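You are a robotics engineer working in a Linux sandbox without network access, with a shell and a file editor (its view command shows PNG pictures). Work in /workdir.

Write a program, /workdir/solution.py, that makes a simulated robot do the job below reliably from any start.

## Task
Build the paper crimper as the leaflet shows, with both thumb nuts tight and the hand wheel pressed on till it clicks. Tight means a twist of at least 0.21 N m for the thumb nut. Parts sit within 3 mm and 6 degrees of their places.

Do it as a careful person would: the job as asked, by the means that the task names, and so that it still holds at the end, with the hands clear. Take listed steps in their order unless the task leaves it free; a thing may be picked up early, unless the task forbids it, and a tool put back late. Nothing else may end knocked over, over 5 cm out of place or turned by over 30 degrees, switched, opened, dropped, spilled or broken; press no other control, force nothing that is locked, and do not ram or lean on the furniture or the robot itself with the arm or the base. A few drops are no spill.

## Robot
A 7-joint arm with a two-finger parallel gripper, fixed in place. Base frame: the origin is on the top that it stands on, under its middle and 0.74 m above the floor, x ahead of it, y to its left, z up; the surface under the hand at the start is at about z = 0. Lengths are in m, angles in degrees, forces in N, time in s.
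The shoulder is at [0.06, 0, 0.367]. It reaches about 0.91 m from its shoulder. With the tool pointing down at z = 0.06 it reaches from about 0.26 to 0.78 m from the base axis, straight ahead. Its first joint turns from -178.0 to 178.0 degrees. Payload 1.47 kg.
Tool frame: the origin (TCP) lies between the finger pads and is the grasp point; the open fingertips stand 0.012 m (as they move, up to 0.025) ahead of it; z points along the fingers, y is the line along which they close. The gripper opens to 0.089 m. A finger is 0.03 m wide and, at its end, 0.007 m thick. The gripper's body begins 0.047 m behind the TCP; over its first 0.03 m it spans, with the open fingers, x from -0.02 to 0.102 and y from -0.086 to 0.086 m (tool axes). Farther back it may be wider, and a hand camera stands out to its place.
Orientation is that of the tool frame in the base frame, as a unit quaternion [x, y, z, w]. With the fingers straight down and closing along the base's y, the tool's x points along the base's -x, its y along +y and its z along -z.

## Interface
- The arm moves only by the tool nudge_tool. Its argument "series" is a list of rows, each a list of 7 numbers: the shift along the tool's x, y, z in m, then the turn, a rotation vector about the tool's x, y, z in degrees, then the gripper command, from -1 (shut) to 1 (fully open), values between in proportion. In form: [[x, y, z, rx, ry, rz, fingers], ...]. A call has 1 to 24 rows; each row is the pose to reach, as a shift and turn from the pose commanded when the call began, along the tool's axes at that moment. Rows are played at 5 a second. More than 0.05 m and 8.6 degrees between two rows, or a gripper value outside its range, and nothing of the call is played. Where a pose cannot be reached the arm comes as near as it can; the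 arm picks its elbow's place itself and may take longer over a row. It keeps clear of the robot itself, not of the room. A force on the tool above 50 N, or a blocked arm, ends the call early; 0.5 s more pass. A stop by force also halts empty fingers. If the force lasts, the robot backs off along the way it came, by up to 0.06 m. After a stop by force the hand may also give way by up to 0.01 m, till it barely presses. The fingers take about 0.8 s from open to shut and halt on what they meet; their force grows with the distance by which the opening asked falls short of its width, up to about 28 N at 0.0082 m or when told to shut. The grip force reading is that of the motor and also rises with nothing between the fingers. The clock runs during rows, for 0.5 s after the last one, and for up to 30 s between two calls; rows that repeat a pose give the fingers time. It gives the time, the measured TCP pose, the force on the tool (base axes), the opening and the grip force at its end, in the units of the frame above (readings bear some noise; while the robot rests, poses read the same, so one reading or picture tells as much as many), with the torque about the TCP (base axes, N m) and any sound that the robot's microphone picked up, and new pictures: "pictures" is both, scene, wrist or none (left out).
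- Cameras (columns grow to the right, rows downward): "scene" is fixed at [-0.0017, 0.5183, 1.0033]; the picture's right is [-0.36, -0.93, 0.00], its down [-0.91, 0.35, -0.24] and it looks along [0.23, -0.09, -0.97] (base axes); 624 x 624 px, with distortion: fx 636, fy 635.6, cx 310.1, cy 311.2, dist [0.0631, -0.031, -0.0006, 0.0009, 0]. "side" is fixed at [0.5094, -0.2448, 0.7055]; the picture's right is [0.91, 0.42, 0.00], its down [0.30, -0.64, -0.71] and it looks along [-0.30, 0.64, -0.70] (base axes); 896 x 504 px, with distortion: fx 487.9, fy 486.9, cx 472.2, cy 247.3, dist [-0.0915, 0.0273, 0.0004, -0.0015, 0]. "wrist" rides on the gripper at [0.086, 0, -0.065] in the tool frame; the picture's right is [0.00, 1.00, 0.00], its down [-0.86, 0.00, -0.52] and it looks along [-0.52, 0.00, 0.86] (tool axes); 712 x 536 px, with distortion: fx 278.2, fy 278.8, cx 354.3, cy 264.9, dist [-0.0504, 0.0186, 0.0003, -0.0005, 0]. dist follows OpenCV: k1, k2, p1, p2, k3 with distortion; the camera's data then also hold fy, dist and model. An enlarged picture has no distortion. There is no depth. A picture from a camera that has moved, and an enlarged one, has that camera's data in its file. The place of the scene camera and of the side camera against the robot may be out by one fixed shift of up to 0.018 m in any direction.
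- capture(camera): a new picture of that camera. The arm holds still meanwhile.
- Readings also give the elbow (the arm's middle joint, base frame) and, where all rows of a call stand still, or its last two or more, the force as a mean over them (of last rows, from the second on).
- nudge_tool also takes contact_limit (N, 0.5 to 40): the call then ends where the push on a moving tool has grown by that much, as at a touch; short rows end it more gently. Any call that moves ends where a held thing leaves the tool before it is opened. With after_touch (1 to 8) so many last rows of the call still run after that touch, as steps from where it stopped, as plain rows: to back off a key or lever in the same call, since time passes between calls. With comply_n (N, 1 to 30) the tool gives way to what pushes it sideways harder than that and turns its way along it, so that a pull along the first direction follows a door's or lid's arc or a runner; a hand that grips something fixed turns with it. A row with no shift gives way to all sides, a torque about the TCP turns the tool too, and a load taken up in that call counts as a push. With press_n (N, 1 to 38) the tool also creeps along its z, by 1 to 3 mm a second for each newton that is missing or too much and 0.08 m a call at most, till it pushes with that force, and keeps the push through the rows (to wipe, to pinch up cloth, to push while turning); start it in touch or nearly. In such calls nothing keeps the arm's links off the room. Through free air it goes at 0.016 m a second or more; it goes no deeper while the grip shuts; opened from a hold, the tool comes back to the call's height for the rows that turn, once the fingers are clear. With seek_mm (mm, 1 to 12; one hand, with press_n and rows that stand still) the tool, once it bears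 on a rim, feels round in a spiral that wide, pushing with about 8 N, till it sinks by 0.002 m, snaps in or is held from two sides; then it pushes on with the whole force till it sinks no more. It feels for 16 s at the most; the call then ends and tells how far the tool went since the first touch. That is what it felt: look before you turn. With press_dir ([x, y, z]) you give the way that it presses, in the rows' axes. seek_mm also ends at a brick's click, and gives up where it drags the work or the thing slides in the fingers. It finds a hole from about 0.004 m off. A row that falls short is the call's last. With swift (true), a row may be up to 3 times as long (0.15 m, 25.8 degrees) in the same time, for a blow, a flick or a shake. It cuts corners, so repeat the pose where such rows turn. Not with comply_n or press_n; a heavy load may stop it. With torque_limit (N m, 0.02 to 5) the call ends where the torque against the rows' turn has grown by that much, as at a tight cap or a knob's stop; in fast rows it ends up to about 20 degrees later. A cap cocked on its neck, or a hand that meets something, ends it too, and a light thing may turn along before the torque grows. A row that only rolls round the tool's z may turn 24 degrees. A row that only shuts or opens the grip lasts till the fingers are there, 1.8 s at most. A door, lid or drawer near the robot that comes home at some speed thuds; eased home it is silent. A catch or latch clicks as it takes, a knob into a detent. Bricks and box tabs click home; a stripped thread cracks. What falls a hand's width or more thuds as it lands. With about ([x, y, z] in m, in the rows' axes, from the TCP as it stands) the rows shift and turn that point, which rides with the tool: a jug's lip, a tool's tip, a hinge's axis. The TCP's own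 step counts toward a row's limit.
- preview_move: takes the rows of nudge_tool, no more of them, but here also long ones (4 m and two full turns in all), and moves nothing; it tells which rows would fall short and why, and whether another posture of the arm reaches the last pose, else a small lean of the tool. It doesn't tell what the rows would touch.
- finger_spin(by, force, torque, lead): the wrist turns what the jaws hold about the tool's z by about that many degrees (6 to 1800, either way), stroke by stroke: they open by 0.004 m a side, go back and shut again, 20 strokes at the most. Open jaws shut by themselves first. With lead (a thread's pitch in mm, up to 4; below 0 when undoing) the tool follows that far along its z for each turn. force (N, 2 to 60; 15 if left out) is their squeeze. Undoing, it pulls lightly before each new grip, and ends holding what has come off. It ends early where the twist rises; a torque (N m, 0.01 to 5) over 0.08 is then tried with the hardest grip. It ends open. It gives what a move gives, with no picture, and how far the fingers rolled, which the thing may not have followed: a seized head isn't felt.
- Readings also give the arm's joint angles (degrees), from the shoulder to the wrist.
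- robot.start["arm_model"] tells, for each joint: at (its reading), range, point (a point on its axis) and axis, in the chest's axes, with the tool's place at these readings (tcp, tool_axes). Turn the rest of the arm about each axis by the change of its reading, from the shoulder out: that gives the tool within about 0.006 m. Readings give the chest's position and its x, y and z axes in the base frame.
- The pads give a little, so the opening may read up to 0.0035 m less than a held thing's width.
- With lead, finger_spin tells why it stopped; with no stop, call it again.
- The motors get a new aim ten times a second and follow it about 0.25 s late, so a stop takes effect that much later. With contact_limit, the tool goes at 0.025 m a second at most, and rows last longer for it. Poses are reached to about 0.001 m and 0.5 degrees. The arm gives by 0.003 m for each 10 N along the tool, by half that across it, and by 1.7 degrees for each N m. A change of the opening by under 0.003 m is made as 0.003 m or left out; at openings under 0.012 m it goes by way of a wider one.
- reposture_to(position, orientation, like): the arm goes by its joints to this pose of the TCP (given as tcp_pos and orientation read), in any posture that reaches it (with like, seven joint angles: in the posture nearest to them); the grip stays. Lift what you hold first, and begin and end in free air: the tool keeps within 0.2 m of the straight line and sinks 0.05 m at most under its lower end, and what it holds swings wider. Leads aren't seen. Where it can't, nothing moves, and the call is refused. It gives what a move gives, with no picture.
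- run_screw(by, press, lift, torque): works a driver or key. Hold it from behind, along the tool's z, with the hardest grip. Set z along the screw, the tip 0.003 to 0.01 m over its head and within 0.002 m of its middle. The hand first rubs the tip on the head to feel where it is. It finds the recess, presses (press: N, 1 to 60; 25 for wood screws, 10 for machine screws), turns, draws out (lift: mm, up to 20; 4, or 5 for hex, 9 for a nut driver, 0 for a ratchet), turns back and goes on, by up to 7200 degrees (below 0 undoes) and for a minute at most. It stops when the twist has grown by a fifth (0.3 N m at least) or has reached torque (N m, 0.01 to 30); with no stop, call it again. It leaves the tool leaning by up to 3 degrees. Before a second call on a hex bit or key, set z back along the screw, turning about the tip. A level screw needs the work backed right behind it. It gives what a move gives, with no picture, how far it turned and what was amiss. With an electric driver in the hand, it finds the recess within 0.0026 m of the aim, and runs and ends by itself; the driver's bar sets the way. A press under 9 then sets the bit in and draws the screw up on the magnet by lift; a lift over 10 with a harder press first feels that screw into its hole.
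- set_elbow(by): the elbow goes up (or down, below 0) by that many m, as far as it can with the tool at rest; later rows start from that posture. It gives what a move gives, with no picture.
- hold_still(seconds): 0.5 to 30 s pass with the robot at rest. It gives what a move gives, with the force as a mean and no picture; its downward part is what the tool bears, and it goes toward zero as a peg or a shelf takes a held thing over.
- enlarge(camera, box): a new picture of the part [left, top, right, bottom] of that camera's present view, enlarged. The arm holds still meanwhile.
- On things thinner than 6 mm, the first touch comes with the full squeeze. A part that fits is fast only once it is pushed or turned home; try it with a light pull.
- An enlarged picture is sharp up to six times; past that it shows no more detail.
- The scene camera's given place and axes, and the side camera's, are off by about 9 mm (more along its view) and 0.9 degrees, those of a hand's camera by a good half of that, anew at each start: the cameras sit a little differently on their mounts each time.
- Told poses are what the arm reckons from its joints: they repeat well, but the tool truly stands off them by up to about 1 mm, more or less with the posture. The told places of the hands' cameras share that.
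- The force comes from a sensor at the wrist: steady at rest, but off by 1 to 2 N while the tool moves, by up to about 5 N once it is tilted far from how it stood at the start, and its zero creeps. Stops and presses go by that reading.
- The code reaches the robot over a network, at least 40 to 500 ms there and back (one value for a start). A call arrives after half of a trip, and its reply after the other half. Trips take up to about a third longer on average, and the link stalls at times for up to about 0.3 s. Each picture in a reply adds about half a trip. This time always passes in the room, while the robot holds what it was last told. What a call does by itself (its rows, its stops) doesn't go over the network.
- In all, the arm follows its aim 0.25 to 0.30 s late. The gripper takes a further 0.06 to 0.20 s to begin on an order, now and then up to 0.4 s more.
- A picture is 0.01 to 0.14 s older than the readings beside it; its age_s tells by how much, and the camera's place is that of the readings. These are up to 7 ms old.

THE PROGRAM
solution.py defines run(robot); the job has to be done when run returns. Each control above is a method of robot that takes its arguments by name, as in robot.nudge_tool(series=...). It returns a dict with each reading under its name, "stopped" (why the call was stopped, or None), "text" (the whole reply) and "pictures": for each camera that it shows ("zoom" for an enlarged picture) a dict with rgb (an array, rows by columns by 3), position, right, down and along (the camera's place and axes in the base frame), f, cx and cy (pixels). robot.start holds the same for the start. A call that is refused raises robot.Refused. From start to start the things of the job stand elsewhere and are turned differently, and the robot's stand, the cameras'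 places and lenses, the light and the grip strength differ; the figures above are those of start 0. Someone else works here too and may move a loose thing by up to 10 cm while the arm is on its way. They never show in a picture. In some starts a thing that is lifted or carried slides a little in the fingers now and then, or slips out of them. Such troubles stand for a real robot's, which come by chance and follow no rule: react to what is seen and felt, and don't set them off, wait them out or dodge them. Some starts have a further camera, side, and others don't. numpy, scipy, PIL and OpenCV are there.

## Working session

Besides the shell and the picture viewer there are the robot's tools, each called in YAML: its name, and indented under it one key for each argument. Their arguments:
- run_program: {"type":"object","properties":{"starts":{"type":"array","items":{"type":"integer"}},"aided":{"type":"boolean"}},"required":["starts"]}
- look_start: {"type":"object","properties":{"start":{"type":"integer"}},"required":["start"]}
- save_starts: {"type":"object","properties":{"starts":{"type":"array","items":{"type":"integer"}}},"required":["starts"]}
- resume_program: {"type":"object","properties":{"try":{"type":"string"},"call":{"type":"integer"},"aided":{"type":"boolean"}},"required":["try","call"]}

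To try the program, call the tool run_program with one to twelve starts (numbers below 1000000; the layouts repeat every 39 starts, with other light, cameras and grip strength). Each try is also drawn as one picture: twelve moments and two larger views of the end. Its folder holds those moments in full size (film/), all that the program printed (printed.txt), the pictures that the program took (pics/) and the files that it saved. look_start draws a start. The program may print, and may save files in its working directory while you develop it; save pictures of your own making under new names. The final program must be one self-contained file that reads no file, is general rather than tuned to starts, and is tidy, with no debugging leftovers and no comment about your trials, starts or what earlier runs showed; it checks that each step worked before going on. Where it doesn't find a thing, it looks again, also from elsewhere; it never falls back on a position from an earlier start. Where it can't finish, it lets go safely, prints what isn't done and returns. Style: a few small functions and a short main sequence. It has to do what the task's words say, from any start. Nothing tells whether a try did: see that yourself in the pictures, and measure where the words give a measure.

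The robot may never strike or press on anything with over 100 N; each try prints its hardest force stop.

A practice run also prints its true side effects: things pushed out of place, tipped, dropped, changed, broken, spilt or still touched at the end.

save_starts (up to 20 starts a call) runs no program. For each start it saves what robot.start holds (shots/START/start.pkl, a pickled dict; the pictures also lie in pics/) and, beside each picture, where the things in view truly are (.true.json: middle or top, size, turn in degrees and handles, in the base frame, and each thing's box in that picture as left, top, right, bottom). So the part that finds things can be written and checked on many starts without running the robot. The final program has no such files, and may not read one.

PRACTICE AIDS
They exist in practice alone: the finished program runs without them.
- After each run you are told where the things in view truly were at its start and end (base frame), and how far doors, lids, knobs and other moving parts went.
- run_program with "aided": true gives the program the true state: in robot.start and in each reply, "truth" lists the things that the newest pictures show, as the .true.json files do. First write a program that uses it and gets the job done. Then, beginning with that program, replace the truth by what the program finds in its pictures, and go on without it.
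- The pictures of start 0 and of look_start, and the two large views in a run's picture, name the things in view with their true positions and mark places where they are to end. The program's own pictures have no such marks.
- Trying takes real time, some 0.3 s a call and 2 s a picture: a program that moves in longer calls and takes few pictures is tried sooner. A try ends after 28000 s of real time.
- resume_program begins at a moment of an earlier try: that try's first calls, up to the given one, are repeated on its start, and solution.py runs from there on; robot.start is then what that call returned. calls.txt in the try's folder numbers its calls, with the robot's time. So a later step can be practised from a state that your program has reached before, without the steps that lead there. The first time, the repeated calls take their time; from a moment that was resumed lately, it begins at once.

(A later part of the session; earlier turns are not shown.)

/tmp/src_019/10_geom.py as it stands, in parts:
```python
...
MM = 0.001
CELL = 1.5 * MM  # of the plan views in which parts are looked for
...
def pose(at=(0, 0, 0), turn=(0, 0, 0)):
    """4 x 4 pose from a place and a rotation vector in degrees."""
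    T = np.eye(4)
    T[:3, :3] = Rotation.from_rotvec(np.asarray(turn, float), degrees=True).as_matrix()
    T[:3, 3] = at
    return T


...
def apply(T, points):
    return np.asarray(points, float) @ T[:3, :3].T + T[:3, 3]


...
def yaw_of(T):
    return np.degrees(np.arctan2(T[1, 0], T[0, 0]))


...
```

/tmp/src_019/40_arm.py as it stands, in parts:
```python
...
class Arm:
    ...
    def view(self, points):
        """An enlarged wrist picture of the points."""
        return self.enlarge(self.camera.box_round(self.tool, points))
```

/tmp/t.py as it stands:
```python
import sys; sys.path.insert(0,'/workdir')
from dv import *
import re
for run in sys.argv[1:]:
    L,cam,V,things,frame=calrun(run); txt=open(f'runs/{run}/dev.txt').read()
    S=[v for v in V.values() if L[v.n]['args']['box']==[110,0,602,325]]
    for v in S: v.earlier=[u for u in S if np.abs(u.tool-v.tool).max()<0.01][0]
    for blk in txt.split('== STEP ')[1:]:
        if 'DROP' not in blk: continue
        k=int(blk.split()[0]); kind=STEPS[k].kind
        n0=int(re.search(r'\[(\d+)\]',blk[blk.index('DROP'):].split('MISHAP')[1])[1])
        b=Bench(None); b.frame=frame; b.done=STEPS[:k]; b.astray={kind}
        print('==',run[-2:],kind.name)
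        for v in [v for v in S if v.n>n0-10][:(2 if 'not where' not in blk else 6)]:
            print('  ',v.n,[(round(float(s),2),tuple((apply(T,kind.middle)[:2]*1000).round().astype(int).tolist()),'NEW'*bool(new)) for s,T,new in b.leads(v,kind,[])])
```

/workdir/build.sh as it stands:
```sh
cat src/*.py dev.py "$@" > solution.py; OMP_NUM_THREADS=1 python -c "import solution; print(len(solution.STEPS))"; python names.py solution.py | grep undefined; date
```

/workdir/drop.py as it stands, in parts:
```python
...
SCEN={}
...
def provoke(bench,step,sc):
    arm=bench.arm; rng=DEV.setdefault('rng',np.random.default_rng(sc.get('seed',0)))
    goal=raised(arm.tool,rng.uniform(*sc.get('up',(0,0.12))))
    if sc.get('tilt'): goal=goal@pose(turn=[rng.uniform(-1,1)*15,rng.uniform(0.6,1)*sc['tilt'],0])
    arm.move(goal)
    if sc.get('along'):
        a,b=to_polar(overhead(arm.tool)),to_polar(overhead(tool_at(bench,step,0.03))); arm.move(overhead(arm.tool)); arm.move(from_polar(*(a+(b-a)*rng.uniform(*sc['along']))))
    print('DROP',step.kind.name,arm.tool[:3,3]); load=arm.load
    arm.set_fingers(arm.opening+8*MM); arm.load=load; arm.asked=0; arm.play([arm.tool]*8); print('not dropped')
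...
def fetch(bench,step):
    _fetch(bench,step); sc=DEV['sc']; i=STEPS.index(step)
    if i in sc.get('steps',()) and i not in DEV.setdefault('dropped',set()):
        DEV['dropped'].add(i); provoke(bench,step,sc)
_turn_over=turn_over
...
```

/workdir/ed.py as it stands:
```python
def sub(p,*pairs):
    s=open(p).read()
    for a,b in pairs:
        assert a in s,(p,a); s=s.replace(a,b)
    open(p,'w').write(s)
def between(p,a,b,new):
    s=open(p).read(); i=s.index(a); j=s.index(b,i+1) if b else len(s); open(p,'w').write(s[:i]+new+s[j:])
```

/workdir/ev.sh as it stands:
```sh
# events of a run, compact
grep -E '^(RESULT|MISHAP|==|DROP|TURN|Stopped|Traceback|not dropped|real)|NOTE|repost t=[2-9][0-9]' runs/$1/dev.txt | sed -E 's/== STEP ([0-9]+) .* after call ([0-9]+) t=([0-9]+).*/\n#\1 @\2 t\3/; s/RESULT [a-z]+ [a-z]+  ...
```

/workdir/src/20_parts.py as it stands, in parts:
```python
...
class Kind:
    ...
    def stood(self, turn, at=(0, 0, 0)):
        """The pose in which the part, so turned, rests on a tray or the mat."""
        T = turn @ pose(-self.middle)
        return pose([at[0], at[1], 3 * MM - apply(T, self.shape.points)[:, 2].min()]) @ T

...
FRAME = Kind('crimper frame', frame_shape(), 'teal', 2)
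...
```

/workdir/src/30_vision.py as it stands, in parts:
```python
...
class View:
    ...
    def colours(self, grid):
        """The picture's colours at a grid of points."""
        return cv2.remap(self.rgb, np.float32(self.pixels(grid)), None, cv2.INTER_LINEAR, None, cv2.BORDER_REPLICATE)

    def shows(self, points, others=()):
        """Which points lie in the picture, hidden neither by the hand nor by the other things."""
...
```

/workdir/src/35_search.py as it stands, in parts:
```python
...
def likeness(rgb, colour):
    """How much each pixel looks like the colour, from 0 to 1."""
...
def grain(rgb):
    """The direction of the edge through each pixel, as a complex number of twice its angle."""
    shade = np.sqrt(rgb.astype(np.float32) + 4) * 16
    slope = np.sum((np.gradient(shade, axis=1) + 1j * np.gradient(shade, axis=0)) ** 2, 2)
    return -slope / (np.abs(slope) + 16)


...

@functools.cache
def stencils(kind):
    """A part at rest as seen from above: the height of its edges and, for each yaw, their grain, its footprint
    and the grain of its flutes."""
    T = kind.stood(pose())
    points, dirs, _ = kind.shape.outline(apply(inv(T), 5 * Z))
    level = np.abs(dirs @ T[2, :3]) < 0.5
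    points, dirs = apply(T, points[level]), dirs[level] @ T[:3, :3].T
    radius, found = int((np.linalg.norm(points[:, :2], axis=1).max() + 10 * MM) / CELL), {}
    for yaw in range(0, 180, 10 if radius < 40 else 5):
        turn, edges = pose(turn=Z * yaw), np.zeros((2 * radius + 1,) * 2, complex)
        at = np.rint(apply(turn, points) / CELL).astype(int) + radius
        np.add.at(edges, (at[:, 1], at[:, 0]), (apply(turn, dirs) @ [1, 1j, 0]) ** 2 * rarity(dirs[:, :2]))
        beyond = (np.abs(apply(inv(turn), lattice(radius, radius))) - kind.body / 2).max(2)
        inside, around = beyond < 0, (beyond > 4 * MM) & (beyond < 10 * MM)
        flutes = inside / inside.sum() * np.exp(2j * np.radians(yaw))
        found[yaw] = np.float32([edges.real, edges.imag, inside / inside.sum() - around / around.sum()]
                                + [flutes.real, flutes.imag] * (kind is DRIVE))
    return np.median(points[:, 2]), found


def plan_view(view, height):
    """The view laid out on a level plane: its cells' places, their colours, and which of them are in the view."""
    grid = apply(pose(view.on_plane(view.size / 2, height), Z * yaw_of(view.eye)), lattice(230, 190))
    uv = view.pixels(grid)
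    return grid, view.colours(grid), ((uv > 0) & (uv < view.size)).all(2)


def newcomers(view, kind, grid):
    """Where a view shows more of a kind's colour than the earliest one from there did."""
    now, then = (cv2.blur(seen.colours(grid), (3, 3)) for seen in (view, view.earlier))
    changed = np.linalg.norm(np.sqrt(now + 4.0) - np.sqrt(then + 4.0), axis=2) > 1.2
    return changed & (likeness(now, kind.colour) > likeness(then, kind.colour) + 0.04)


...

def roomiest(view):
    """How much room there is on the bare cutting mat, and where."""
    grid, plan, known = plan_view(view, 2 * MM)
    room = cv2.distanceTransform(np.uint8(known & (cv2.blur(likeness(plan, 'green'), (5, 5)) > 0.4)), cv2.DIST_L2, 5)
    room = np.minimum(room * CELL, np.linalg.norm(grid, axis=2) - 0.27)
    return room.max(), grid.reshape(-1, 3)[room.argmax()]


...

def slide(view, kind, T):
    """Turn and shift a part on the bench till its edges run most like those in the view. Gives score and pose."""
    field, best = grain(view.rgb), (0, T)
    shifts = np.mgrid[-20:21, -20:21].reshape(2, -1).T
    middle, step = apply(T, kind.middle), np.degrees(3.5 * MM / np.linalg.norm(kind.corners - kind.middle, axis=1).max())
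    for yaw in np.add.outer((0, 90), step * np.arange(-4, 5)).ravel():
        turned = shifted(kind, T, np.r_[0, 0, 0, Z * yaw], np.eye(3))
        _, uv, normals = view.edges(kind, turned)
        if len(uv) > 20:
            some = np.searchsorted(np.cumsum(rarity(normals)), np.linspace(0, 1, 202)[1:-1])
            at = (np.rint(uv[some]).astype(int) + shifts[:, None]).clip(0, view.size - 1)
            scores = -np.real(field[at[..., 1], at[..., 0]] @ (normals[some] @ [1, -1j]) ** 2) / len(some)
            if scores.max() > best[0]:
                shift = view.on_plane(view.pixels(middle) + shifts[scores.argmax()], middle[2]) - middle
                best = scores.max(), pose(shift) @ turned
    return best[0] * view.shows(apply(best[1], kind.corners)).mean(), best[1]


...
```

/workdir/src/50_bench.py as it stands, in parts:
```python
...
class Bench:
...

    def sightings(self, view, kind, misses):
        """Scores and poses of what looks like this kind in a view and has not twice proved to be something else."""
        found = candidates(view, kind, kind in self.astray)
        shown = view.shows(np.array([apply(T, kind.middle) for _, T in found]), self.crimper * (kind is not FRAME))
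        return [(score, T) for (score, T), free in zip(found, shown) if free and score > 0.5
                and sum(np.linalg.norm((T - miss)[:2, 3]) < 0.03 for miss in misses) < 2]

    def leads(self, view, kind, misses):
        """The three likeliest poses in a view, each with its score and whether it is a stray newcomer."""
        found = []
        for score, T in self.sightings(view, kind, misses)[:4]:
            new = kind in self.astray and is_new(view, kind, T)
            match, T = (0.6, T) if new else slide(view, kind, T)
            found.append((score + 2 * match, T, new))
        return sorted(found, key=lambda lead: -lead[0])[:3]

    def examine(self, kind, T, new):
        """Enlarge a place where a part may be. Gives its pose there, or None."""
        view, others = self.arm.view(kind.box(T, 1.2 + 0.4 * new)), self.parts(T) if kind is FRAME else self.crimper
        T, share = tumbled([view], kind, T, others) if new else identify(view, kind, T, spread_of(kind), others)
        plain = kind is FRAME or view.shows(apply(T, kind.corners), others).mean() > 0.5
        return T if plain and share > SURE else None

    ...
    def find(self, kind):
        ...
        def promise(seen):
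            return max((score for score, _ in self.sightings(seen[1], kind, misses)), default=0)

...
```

View /tmp/m.jpg

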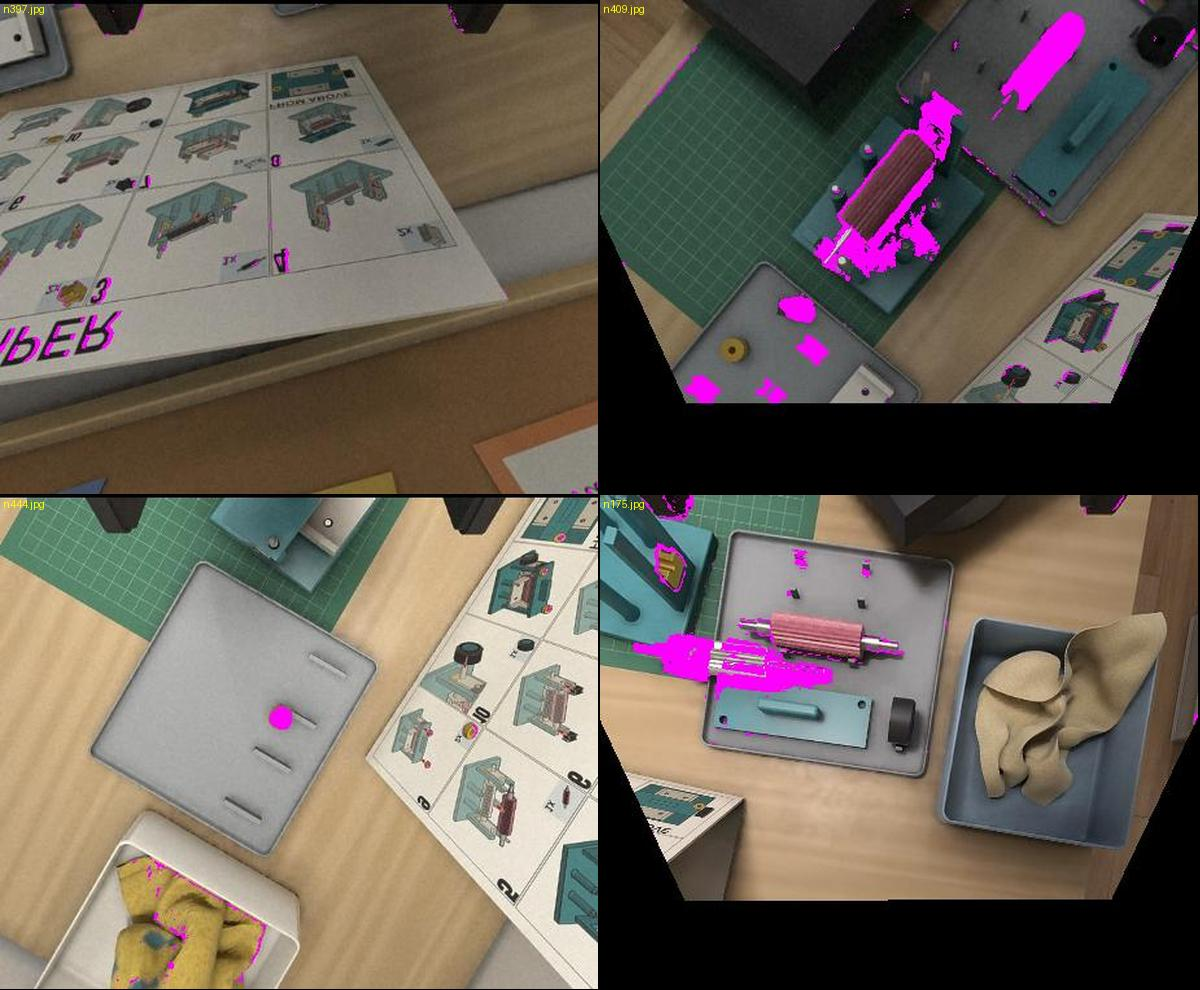

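```bash
cd /workdir; python - <<'EOF'
from ed import *
p='src/35_search.py'
between(p,'def newcomers','def roomiest','''def changes(view, height):
    """The cells of a plan view where something solid has come or gone since the earliest view from there."""
    grid, plan, known = plan_view(view, height)
    now, then = (np.sqrt(cv2.blur(rgb, (2, 2)) + 4.0) for rgb in (plan, view.earlier.colours(grid)))
    changed = np.linalg.norm(now - then * np.median((now / then)[known]), axis=2) > 0.9
    return np.float32(cv2.morphologyEx(np.uint8(changed & known), cv2.MORPH_OPEN, np.ones((5, 5))))


''')
between(p,'@functools.cache\ndef candidates','def slide','''@functools.cache
def candidates(view, kind, astray):
    """The places on the bench that look most like a part at rest, by edges and colour: score, pose, and whether
    it is new there. That counts only for a part that has gone astray."""
    height, by_yaw = stencils(kind)
    grid, plan, known = plan_view(view, height)
    edges = grain(plan) * known
    flutes = edges * likeness(plan, 'grey')
    layers = np.float32([edges.real, edges.imag, likeness(plan, kind.colour), flutes.real, flutes.imag])
    scores = np.array([sum(cv2.filter2D(layer, -1, kernel) for layer, kernel in zip(layers, kernels)) * known
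                       for kernels in by_yaw.values()])
    news = astray * cv2.blur(changes(view, height), (int(np.median(kind.body) / CELL),) * 2)
    best, found = scores.max(0) * (1 + 2 * news), []
    for _ in range(8):
        i, j = np.unravel_index(best.argmax(), best.shape)
        yaw = yaw_of(view.eye) + list(by_yaw)[scores[:, i, j].argmax()]
        found.append((best[i, j], kind.stood(pose(turn=Z * yaw), grid[i, j]), news[i, j] > 0.1))
        cv2.circle(best, (int(j), int(i)), int((kind.body.min() / 2 + 15 * MM) / CELL), 0, -1)
    return found


''')
p='src/50_bench.py'
between(p,'    def sightings(','    def examine','''    def sightings(self, view, kind, misses):
        """The candidates in a view that are no part of the crimper and have not twice proved to be something else."""
        found = candidates(view, kind, kind in self.astray)
        shown = view.shows(np.array([apply(T, kind.middle) for _, T, _ in found]), self.crimper * (kind is not FRAME))
        return [(score, T, new) for (score, T, new), free in zip(found, shown) if free and score > 0.5
                and sum(np.linalg.norm((T - miss)[:2, 3]) < 0.03 for miss in misses) < 2]

    def leads(self, view, kind, misses):
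        """The three likeliest sightings in a view, slid onto the edges that it shows."""
        found = []
        for score, T, new in self.sightings(view, kind, misses)[:4]:
            match, slid = slide(view, kind, T)
            found.append((score + 2 * match, T if new and kind.size.max() < 0.07 else slid, new))
        return sorted(found, key=lambda lead: -lead[0])[:3]

''')
sub(p,("for score, _ in self.sightings","for score, *_ in self.sightings"))
EOF
timeout 550 python /tmp/t.py 019_start84 019_start86 019_start47 019_start53 | sed "s/, ''//g"
```

```text
== 84 brass saddle
   96 [(5.98, (313, 416), 'NEW'), (2.31, (336, 416), 'NEW'), (1.64, (210, 478))]
   106 [(6.02, (312, 416), 'NEW'), (1.61, (210, 475)), (1.6, (281, 536))]
== 84 white spacer
   222 [(3.7, (314, 479), 'NEW'), (1.41, (347, 471), 'NEW'), (1.27, (874, 503))]
   231 [(3.26, (316, 478), 'NEW')]
== 84 black keeper
   382 [(3.13, (231, 395), 'NEW')]
   391 [(2.93, (238, 392), 'NEW'), (1.59, (262, 379), 'NEW'), (1.56, (482, 287))]
   397 [(1.85, (693, 191)), (1.27, (797, 291)), (1.24, (796, 313))]
   403 [(1.63, (185, 25), 'NEW'), (1.56, (185, -54), 'NEW')]
   409 [(2.95, (239, 392), 'NEW'), (1.84, (174, 18), 'NEW')]
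   415 [(2.95, (230, 395), 'NEW')]
== 86 thumb nut
   417 [(5.0, (643, 172), 'NEW'), (1.51, (858, 385)), (1.41, (854, 286))]
   426 [(4.76, (643, 175), 'NEW'), (1.46, (785, 369)), (1.32, (807, 393))]
   432 []
   438 [(1.93, (878, -126)), (1.68, (612, 58), 'NEW'), (1.42, (595, 73), 'NEW')]
   444 [(5.07, (642, 172), 'NEW'), (1.54, (615, 69), 'NEW'), (1.51, (876, 295))]
   450 []
== 47 brass saddle
   98 [(3.83, (534, 165), 'NEW'), (1.72, (638, 254)), (1.56, (545, 262))]
   108 [(4.9, (535, 167), 'NEW'), (2.3, (515, 178), 'NEW'), (1.64, (557, 161), 'NEW')]
== 47 drive roller
   165 [(2.94, (300, -109), 'NEW'), (2.86, (371, -73), 'NEW'), (2.72, (357, -86), 'NEW')]
   175 [(3.45, (356, -85), 'NEW'), (3.26, (323, -143), 'NEW'), (2.86, (410, -47), 'NEW')]
== 47 white spacer
   260 [(3.44, (604, 244), 'NEW'), (1.4, (432, 61), 'NEW'), (1.37, (528, -142))]
   269 [(3.9, (605, 246), 'NEW'), (1.22, (545, 370)), (1.16, (573, 435))]
== 47 top roller
   325 [(5.24, (291, -145), 'NEW'), (2.6, (280, -161), 'NEW'), (2.56, (325, -116), 'NEW')]
   334 [(5.37, (291, -145), 'NEW'), (2.65, (277, -160), 'NEW'), (2.59, (325, -117), 'NEW')]
== 47 black keeper
   448 [(2.48, (498, 213), 'NEW'), (1.75, (439, 120), 'NEW'), (1.69, (432, 79), 'NEW')]
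   457 [(3.05, (500, 212), 'NEW'), (1.59, (482, 228), 'NEW'), (1.06, (600, 75))]
== 53 feed table
   343 [(3.51, (373, 469), 'NEW'), (2.07, (130, 533), 'NEW'), (1.96, (109, 508), 'NEW')]
   352 [(3.51, (373, 469), 'NEW'), (2.66, (373, 468), 'NEW'), (2.02, (132, 531), 'NEW')]
== 53 crimper bridge
   406 [(3.16, (307, 243), 'NEW'), (2.59, (362, 12)), (1.75, (290, 179), 'NEW')]
   415 [(2.56, (362, 13)), (1.77, (362, 18)), (1.57, (325, -175))]
== 53 hand wheel
   535 [(4.32, (392, -93), 'NEW'), (2.87, (399, -119), 'NEW')]
   545 [(4.69, (386, -97), 'NEW'), (2.9, (386, -133), 'NEW'), (1.96, (366, -115), 'NEW')]
```

```bash
cd /workdir; python - <<'EOF'
from ed import *
sub('drop.py',("DEV['dropped'].add(i); provoke(bench,step,sc)","DEV['dropped'].add(i); provoke(bench,step,dict(sc,**sc['steps'][i]))"),("rng.uniform(0.6,1)*sc['tilt']","rng.uniform(0.85,1)*sc['tilt']"))
EOF
cat > scen.py <<'EOF'
_t=dict(tilt=85,up=(0,0.02))
SCEN.update({0.4618:dict(steps={12:_t,13:_t},seed=2),
 0.4911:dict(steps={2:dict(along=(0.2,0.5)),7:_t,9:_t},until=10,seed=3), 0.1355:dict(steps={1:_t,4:_t,7:dict(tilt=50,up=(0,0.05))},until=8,seed=4)})
EOF
sh build.sh drop.py scen.py
```

```text
14
undefined set()
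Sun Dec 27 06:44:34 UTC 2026
```

run_program:
  starts: [47,84,86,89]
  aided: true

```text
start 47: the program ran to its end; ended at 1079 s after 547 calls; force stops 0; side effects: none; picture: runs/020_start47/film.png
truly, at the start (base frame, m): crimper frame middle [0.398, 0.079, 0.065], turned -129.0 degrees; brass saddle middle [0.587, 0.304, 0.012], turned -135.0 degrees; brass saddle middle [0.552, 0.17, 0.012], turned -135.0 degrees; white spacer middle [0.679, 0.297, 0.022], turned -135.0 degrees; white spacer middle [0.594, 0.212, 0.022], turned -135.0 degrees; black keeper middle [0.502, 0.219, 0.013], turned -135.0 degrees; black keeper middle [0.629, 0.346, 0.013], turned -135.0 degrees; drive roller middle [0.196, -0.081, 0.022], turned 134.0 degrees; top roller middle [0.254, -0.126, 0.022], turned 134.0 degrees; feed table middle [0.572, 0.392, 0.017], turned 59.0 degrees; feed table middle [0.625, 0.119, 0.022], turned -106.0 degrees; crimper bridge middle [0.33, -0.173, 0.018], turned -136.0 degrees; thumb nut middle [0.636, 0.255, 0.012], turned 135.0 degrees; thumb nut middle [0.544, 0.262, 0.012], turned 135.0 degrees; hand wheel middle [0.234, -0.262, 0.029], turned 134.0 degrees; bearing tray middle [0.622, 0.226, 0.006], turned -135.0 degrees
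truly, at the end (base frame, m): crimper frame middle [0.398, 0.079, 0.065], turned -129.0 degrees; brass saddle middle [0.348, 0.017, 0.044], turned -129.0 degrees; brass saddle middle [0.449, 0.142, 0.044], turned 51.0 degrees; white spacer middle [0.449, 0.141, 0.07], turned 51.0 degrees; white spacer middle [0.349, 0.017, 0.07], turned -129.0 degrees; black keeper middle [0.449, 0.142, 0.098], turned 51.0 degrees; black keeper middle [0.348, 0.017, 0.098], turned -129.0 degrees; drive roller middle [0.392, 0.071, 0.052], turned -39.0 degrees; top roller middle [0.398, 0.079, 0.088], turned 141.0 degrees; feed table middle [0.434, 0.051, 0.074], turned 51.0 degrees; feed table middle [0.364, 0.108, 0.074], turned -129.0 degrees; crimper bridge middle [0.331, -0.175, 0.018], turned -138.0 degrees; thumb nut middle [0.636, 0.255, 0.012], turned 135.0 degrees; thumb nut middle [0.544, 0.262, 0.012], turned 135.0 degrees; hand wheel middle [0.234, -0.262, 0.029], turned 134.0 degrees

start 84: the program ran to its end; ended at 1497 s after 730 calls; force stops 0; side effects: none; picture: runs/020_start84/film.png
truly, at the start (base frame, m): crimper frame middle [0.248, 0.237, 0.065], turned -91.0 degrees; brass saddle middle [0.21, 0.535, 0.012], turned -90.0 degrees; brass saddle middle [0.281, 0.415, 0.012], turned -90.0 degrees; white spacer middle [0.28, 0.595, 0.022], turned -90.0 degrees; white spacer middle [0.28, 0.475, 0.022], turned -90.0 degrees; black keeper middle [0.211, 0.415, 0.013], turned -90.0 degrees; black keeper middle [0.21, 0.595, 0.013], turned -90.0 degrees; drive roller middle [0.202, -0.02, 0.022], turned -180.0 degrees; top roller middle [0.275, -0.008, 0.022], turned -180.0 degrees; feed table middle [0.435, 0.608, 0.019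], turned 174.0 degrees; feed table middle [0.36, 0.44, 0.022], turned -90.0 degrees; crimper bridge middle [0.361, 0.014, 0.018], turned -90.0 degrees; thumb nut middle [0.28, 0.535, 0.012], turned -180.0 degrees; thumb nut middle [0.21, 0.475, 0.012], turned -180.0 degrees; hand wheel middle [0.36, -0.117, 0.029], turned -180.0 degrees; bearing tray middle [0.29, 0.505, 0.006], turned -90.0 degrees
truly, at the end (base frame, m): crimper frame middle [0.248, 0.237, 0.065], turned -91.0 degrees; brass saddle middle [0.249, 0.317, 0.044], turned 89.0 degrees; brass saddle middle [0.247, 0.157, 0.044], turned -91.0 degrees; white spacer middle [0.249, 0.317, 0.07], turned 89.0 degrees; white spacer middle [0.247, 0.157, 0.07], turned -90.0 degrees; black keeper middle [0.234, 0.391, 0.013], turned -178.0 degrees; black keeper middle [0.248, 0.157, 0.098], turned -91.0 degrees; drive roller middle [0.249, 0.226, 0.052], turned 179.0 degrees; top roller middle [0.248, 0.238, 0.088], turned -1.0 degrees; feed table middle [0.436, 0.608, 0.019], turned 174.0 degrees; feed table middle [0.361, 0.441, 0.022], turned -90.0 degrees; crimper bridge middle [0.362, 0.014, 0.018], turned -90.0 degrees; thumb nut middle [0.28, 0.535, 0.012], turned -180.0 degrees; thumb nut middle [0.211, 0.475, 0.012], turned -180.0 degrees; hand wheel middle [0.361, -0.117, 0.029], turned -180.0 degrees; bearing tray middle [0.29, 0.505, 0.006], turned -90.0 degrees
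Stopped: with the black keeper, the fingers met something. Not fitted: black keeper.

start 86: the program ran to its end; ended at 2124 s after 863 calls; force stops 0; side effects: none; picture: runs/020_start86/film.png
truly, at the start (base frame, m): crimper frame middle [0.398, 0.079, 0.065], turned -129.0 degrees; brass saddle middle [0.587, 0.304, 0.012], turned -135.0 degrees; brass saddle middle [0.552, 0.17, 0.012], turned -135.0 degrees; white spacer middle [0.679, 0.297, 0.022], turned -135.0 degrees; white spacer middle [0.594, 0.212, 0.022], turned -135.0 degrees; black keeper middle [0.502, 0.219, 0.013], turned -135.0 degrees; black keeper middle [0.629, 0.346, 0.013], turned -135.0 degrees; drive roller middle [0.196, -0.081, 0.022], turned 134.0 degrees; top roller middle [0.254, -0.126, 0.022], turned 134.0 degrees; feed table middle [0.572, 0.392, 0.017], turned 59.0 degrees; feed table middle [0.625, 0.119, 0.022], turned -106.0 degrees; crimper bridge middle [0.33, -0.173, 0.018], turned -136.0 degrees; thumb nut middle [0.636, 0.255, 0.012], turned 135.0 degrees; thumb nut middle [0.544, 0.262, 0.012], turned 135.0 degrees; hand wheel middle [0.234, -0.262, 0.029], turned 134.0 degrees; crimper leaflet middle [0.651, -0.13, 0.133], turned -132.0 degrees
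truly, at the end (base frame, m): crimper frame middle [0.398, 0.079, 0.065], turned -129.0 degrees; brass saddle middle [0.348, 0.017, 0.044], turned -129.0 degrees; brass saddle middle [0.448, 0.142, 0.044], turned 51.0 degrees; white spacer middle [0.448, 0.142, 0.07], turned 51.0 degrees; white spacer middle [0.348, 0.017, 0.07], turned -129.0 degrees; black keeper middle [0.448, 0.142, 0.098], turned 51.0 degrees; black keeper middle [0.348, 0.017, 0.098], turned -129.0 degrees; drive roller middle [0.391, 0.07, 0.052], turned 141.0 degrees; top roller middle [0.399, 0.08, 0.088], turned 141.0 degrees; feed table middle [0.433, 0.052, 0.074], turned 51.0 degrees; feed table middle [0.363, 0.108, 0.074], turned -129.0 degrees; crimper bridge middle [0.399, 0.079, 0.122], turned -129.0 degrees; thumb nut middle [0.332, 0.03, 0.123], turned 48.0 degrees; thumb nut middle [0.464, 0.129, 0.123], turned -63.0 degrees; hand wheel middle [0.225, -0.27, 0.021], turned 145.0 degrees
Stopped: with the hand wheel, the fingers did not close on it. Not fitted: hand wheel.

start 89: the program ran to its end; ended at 1194 s after 498 calls; force stops 0; side effects: none; picture: runs/020_start89/film.png
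truly, at the start (base frame, m): crimper frame middle [0.234, 0.288, 0.065], turned -95.0 degrees; brass saddle middle [0.2, 0.58, 0.012], turned -90.0 degrees; brass saddle middle [0.27, 0.46, 0.012], turned -90.0 degrees; white spacer middle [0.27, 0.64, 0.022], turned -90.0 degrees; white spacer middle [0.27, 0.52, 0.022], turned -90.0 degrees; black keeper middle [0.2, 0.46, 0.013], turned -90.0 degrees; black keeper middle [0.2, 0.64, 0.013], turned -90.0 degrees; drive roller middle [0.201, 0.034, 0.022], turned 180.0 degrees; top roller middle [0.274, 0.045, 0.022], turned 180.0 degrees; feed table middle [0.369, 0.618, 0.022], turned 165.0 degrees; feed table middle [0.35, 0.485, 0.022], turned -90.0 degrees; crimper bridge middle [0.36, 0.067, 0.018], turned -90.0 degrees; thumb nut middle [0.27, 0.58, 0.012], turned 180.0 degrees; thumb nut middle [0.2, 0.52, 0.012], turned 180.0 degrees; hand wheel middle [0.358, -0.064, 0.029], turned 180.0 degrees; bearing tray middle [0.28, 0.55, 0.006], turned -90.0 degrees
truly, at the end (base frame, m): crimper frame middle [0.234, 0.288, 0.065], turned -95.0 degrees; brass saddle middle [0.241, 0.368, 0.044], turned 85.0 degrees; brass saddle middle [0.228, 0.208, 0.044], turned -95.0 degrees; white spacer middle [0.241, 0.368, 0.07], turned 85.0 degrees; white spacer middle [0.228, 0.208, 0.07], turned -94.0 degrees; black keeper middle [0.24, 0.367, 0.098], turned 85.0 degrees; black keeper middle [0.228, 0.208, 0.098], turned -94.0 degrees; drive roller middle [0.234, 0.276, 0.052], turned 175.0 degrees; top roller middle [0.234, 0.287, 0.088], turned 176.0 degrees; feed table middle [0.19, 0.292, 0.074], turned 86.0 degrees; feed table middle [0.279, 0.284, 0.074], turned -95.0 degrees; crimper bridge middle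 [0.235, 0.288, 0.122], turned -95.0 degrees; thumb nut middle [0.26, 0.366, 0.123], turned -97.0 degrees; thumb nut middle [0.208, 0.21, 0.123], turned 59.0 degrees; hand wheel middle [0.226, 0.179, 0.052], turned 175.0 degrees; bearing tray middle [0.28, 0.55, 0.006], turned -90.0 degrees
```

```bash
cd /workdir; for r in 47 84 86; do echo "--- $r"; sh ev.sh 020_start$r "" 1200 | sed -E 's/\|R\[[^]]*\]0\.[2-5][0-9],[0-9.]*//g'; done; sh ev.sh 020_start89 1 | cut -c1-100
```

```text
--- 47
#2 @106 t176|DROP drive roller [ 0.32 -0.08 0.22]|M:slipped out of the fingers|R[-0.29 0.73 -0.34]0.86,0.77
#7 @288 t548|M:is not where it was seen|TURN black keeper [ 0.33 -0.01 0.01] [-0.97 0.23 0.04]|M:is not where it was seen|DROP black keeper [0.57 0.2 0.11]| [359] NOTE heard: thud|M:slipped out of the fingers|R[-1.5 -1.53 10.18]0.5,0.95|TURN black keeper [0.58 0.18 0.02] [ 0. 1. -0.01]|TURN black keeper [0.37 0.31 0.02] [ 0. 1. -0.01]|R[ 0.26 -0.08 -0.25]0.99,0.24
#9 @506 t1016|DROP feed table [0.63 0.16 0.12]|not dropped|R[0.24 0.27 0.17]0.97,0.13|real 1621.4497458934784|
--- 84
#1 @74 t128|DROP brass saddle [0.22 0.53 0.11]| [89] NOTE heard: thud|M:slipped out of the fingers|TURN brass saddle [0.23 0.55 0.02] [0. 1. 0.]|TURN brass saddle [0.05 0.38 0.02] [0. 1. 0.]|R[ 0.53 -0.48 0.24]1.0,0
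#4 @264 t541|DROP white spacer [0.28 0.59 0.11]|M:slipped out of the fingers|TURN white spacer [0.27 0.6 0.02] [ 0. 1. -0.]|TURN white spacer [0.04 0.39 0.02] [ 0. 1. -0.02]|R[-0.02 -0.31 0.57]0.95,0.30
#6 @427 t886|M:would not go in|R[-0.25 0. -0.38]0.95,0.32
#7 @555 t1089|DROP black keeper [0.21 0.42 0.14]| [570] NOTE heard: thud|M:slipped out of the fingers|R[-0.27 1.98 1.24]0.4,0.95|TURN black keeper [0.24 0.4 0.01] [1. 0. 0.]|MISHAP the fingers met something|TURN black keeper [0.24 0.4 0.01] [1. 0. 0.01]|MISHAP the fingers met something|R[-0.3 2.08 1.28]0.4,0.91|TURN black keeper [0.24 0.4 0.01] [ 1. 0. -0.]|MISHAP the fingers met something|TURN black keeper [0.24 0.4 0.01] [1. 0.01 0.01]|MISHAP the fingers met something|R[-0.24 2.01 1. ]0.4,0.95|TURN black keeper [0.24 0.4 0.01] [1. 0. 0.01]|MISHAP the fingers met something|Stopped: with the black keeper, the fingers met something. Not fitted: black keeper.|real 2067.4678342342377|
--- 86
#12 @401 t892|DROP thumb nut [0.55 0.26 0.1 ]|M:slipped out of the fingers|TURN thumb nut [0.58 0.27 0.02] [ 0.99 0.13 -0. ]|TURN thumb nut [0.25 0.3 0.01] [ 0.99 0.15 -0. ]|R[-0.28 -1.82 0.95]0.99,0.2
#13 @540 t1317|DROP hand wheel [ 0.23 -0.27 0.11]|M:slipped out of the fingers| [576] repost t=20.8 [-20. -25. -0. 141. -0. 65. 0.] [-0.5 -0.6 0.1]| [582] repost t=22.4 [ 49. -26. 1. 141. 0. 64. -0.] [-1. -0.7 -0.1]| [593] repost t=22.7 [ 83. -26. 2. 141. 1. 64. -1.] [0.7 0.1 0.1]| [629] repost t=22.7 [ 15. -26. 0. 141. 0. 64. 0.] [ 0.2 -0.4 0.1]| [635] repost t=20.7 [-19. -25. -1. 141. -0. 65. 0.] [ 0.1 -0.3 -0.2]|M:is nowhere to be seen| [707] repost t=23.8 [-55. -25. -0. 141. -0. 65. -0.] [-0.3 -0.5 0.3]|TURN hand wheel [ 0.23 -0.27 0.02] [ 0.98 -0.18 -0.04]|MISHAP the fingers met something| [751] repost t=20.5 [-19. -25. -0. 141.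 -0. 65. 0.] [0.4 0.6 0. ]|TURN hand wheel [ 0.23 -0.27 0.02] [ 0.98 -0.19 -0.04]|MISHAP the fingers met something| [790] repost t=22.9 [-19. -25. -1. 141. -0. 65. 0.] [-0.1 -0.5 -0.3]| [796] repost t=22.3 [-55. -25. -0. 141. -0. 65. 0.] [-0.7 0. -0.2]|TURN hand wheel [ 0.23 -0.27 0.02] [ 0.98 -0.04 0.19]|MISHAP the fingers met something| [833] repost t=22.1 [-19. -25. -1. 141. -0. 65. 0.] [ 0. -0.3 0.2]|TURN h
|#0 @46 t72|R[ 0.02 -0.35 -0.36]0.94,0
#1 @77 t129|R[-0.09 0.08 -0.11]1.0,0
#2 @106 t179|R[0.14 0.06 0.05]0.77,0.65
#3 @135 t251|R[-0.19 0.07 0.71]0.98,0.38
#4 @163 t303|R[0.03 0.27 0.77]0.95,0.47
#5 @191 t351|R[-0.23 0.6 0.29]0.85,0.57
#6 @219 t408|R[-0.15 -0.83 -0.1 ]0.93,0.39
#7 @250 t462|R[-0.25 -0.5 -0.59]0.89,0.24
#8 @292 t526|R[0.02 0.13 0.49]0.91,0.23
#9 @320 t582|R[0.47 0.12 0.41]0.89,0.12
#10 @348 t625|R[0.32 0.45 0.16]0.93,0.11
#11 @379 t689|M:slipped out of the fingers|R[ 0.39 0.7 12.68]0.23,0.84|R[-0.19 -0.31 1.05]0.96,0.08
#12 @434 t938|R[ 0.14 -0.07 0.97]0.96,0.16
#13 @464 t1128| [490] NOTE heard: snap|R[0.78 0.41 0.1 ]0.95,0.13|real 1917.206259727478|
```

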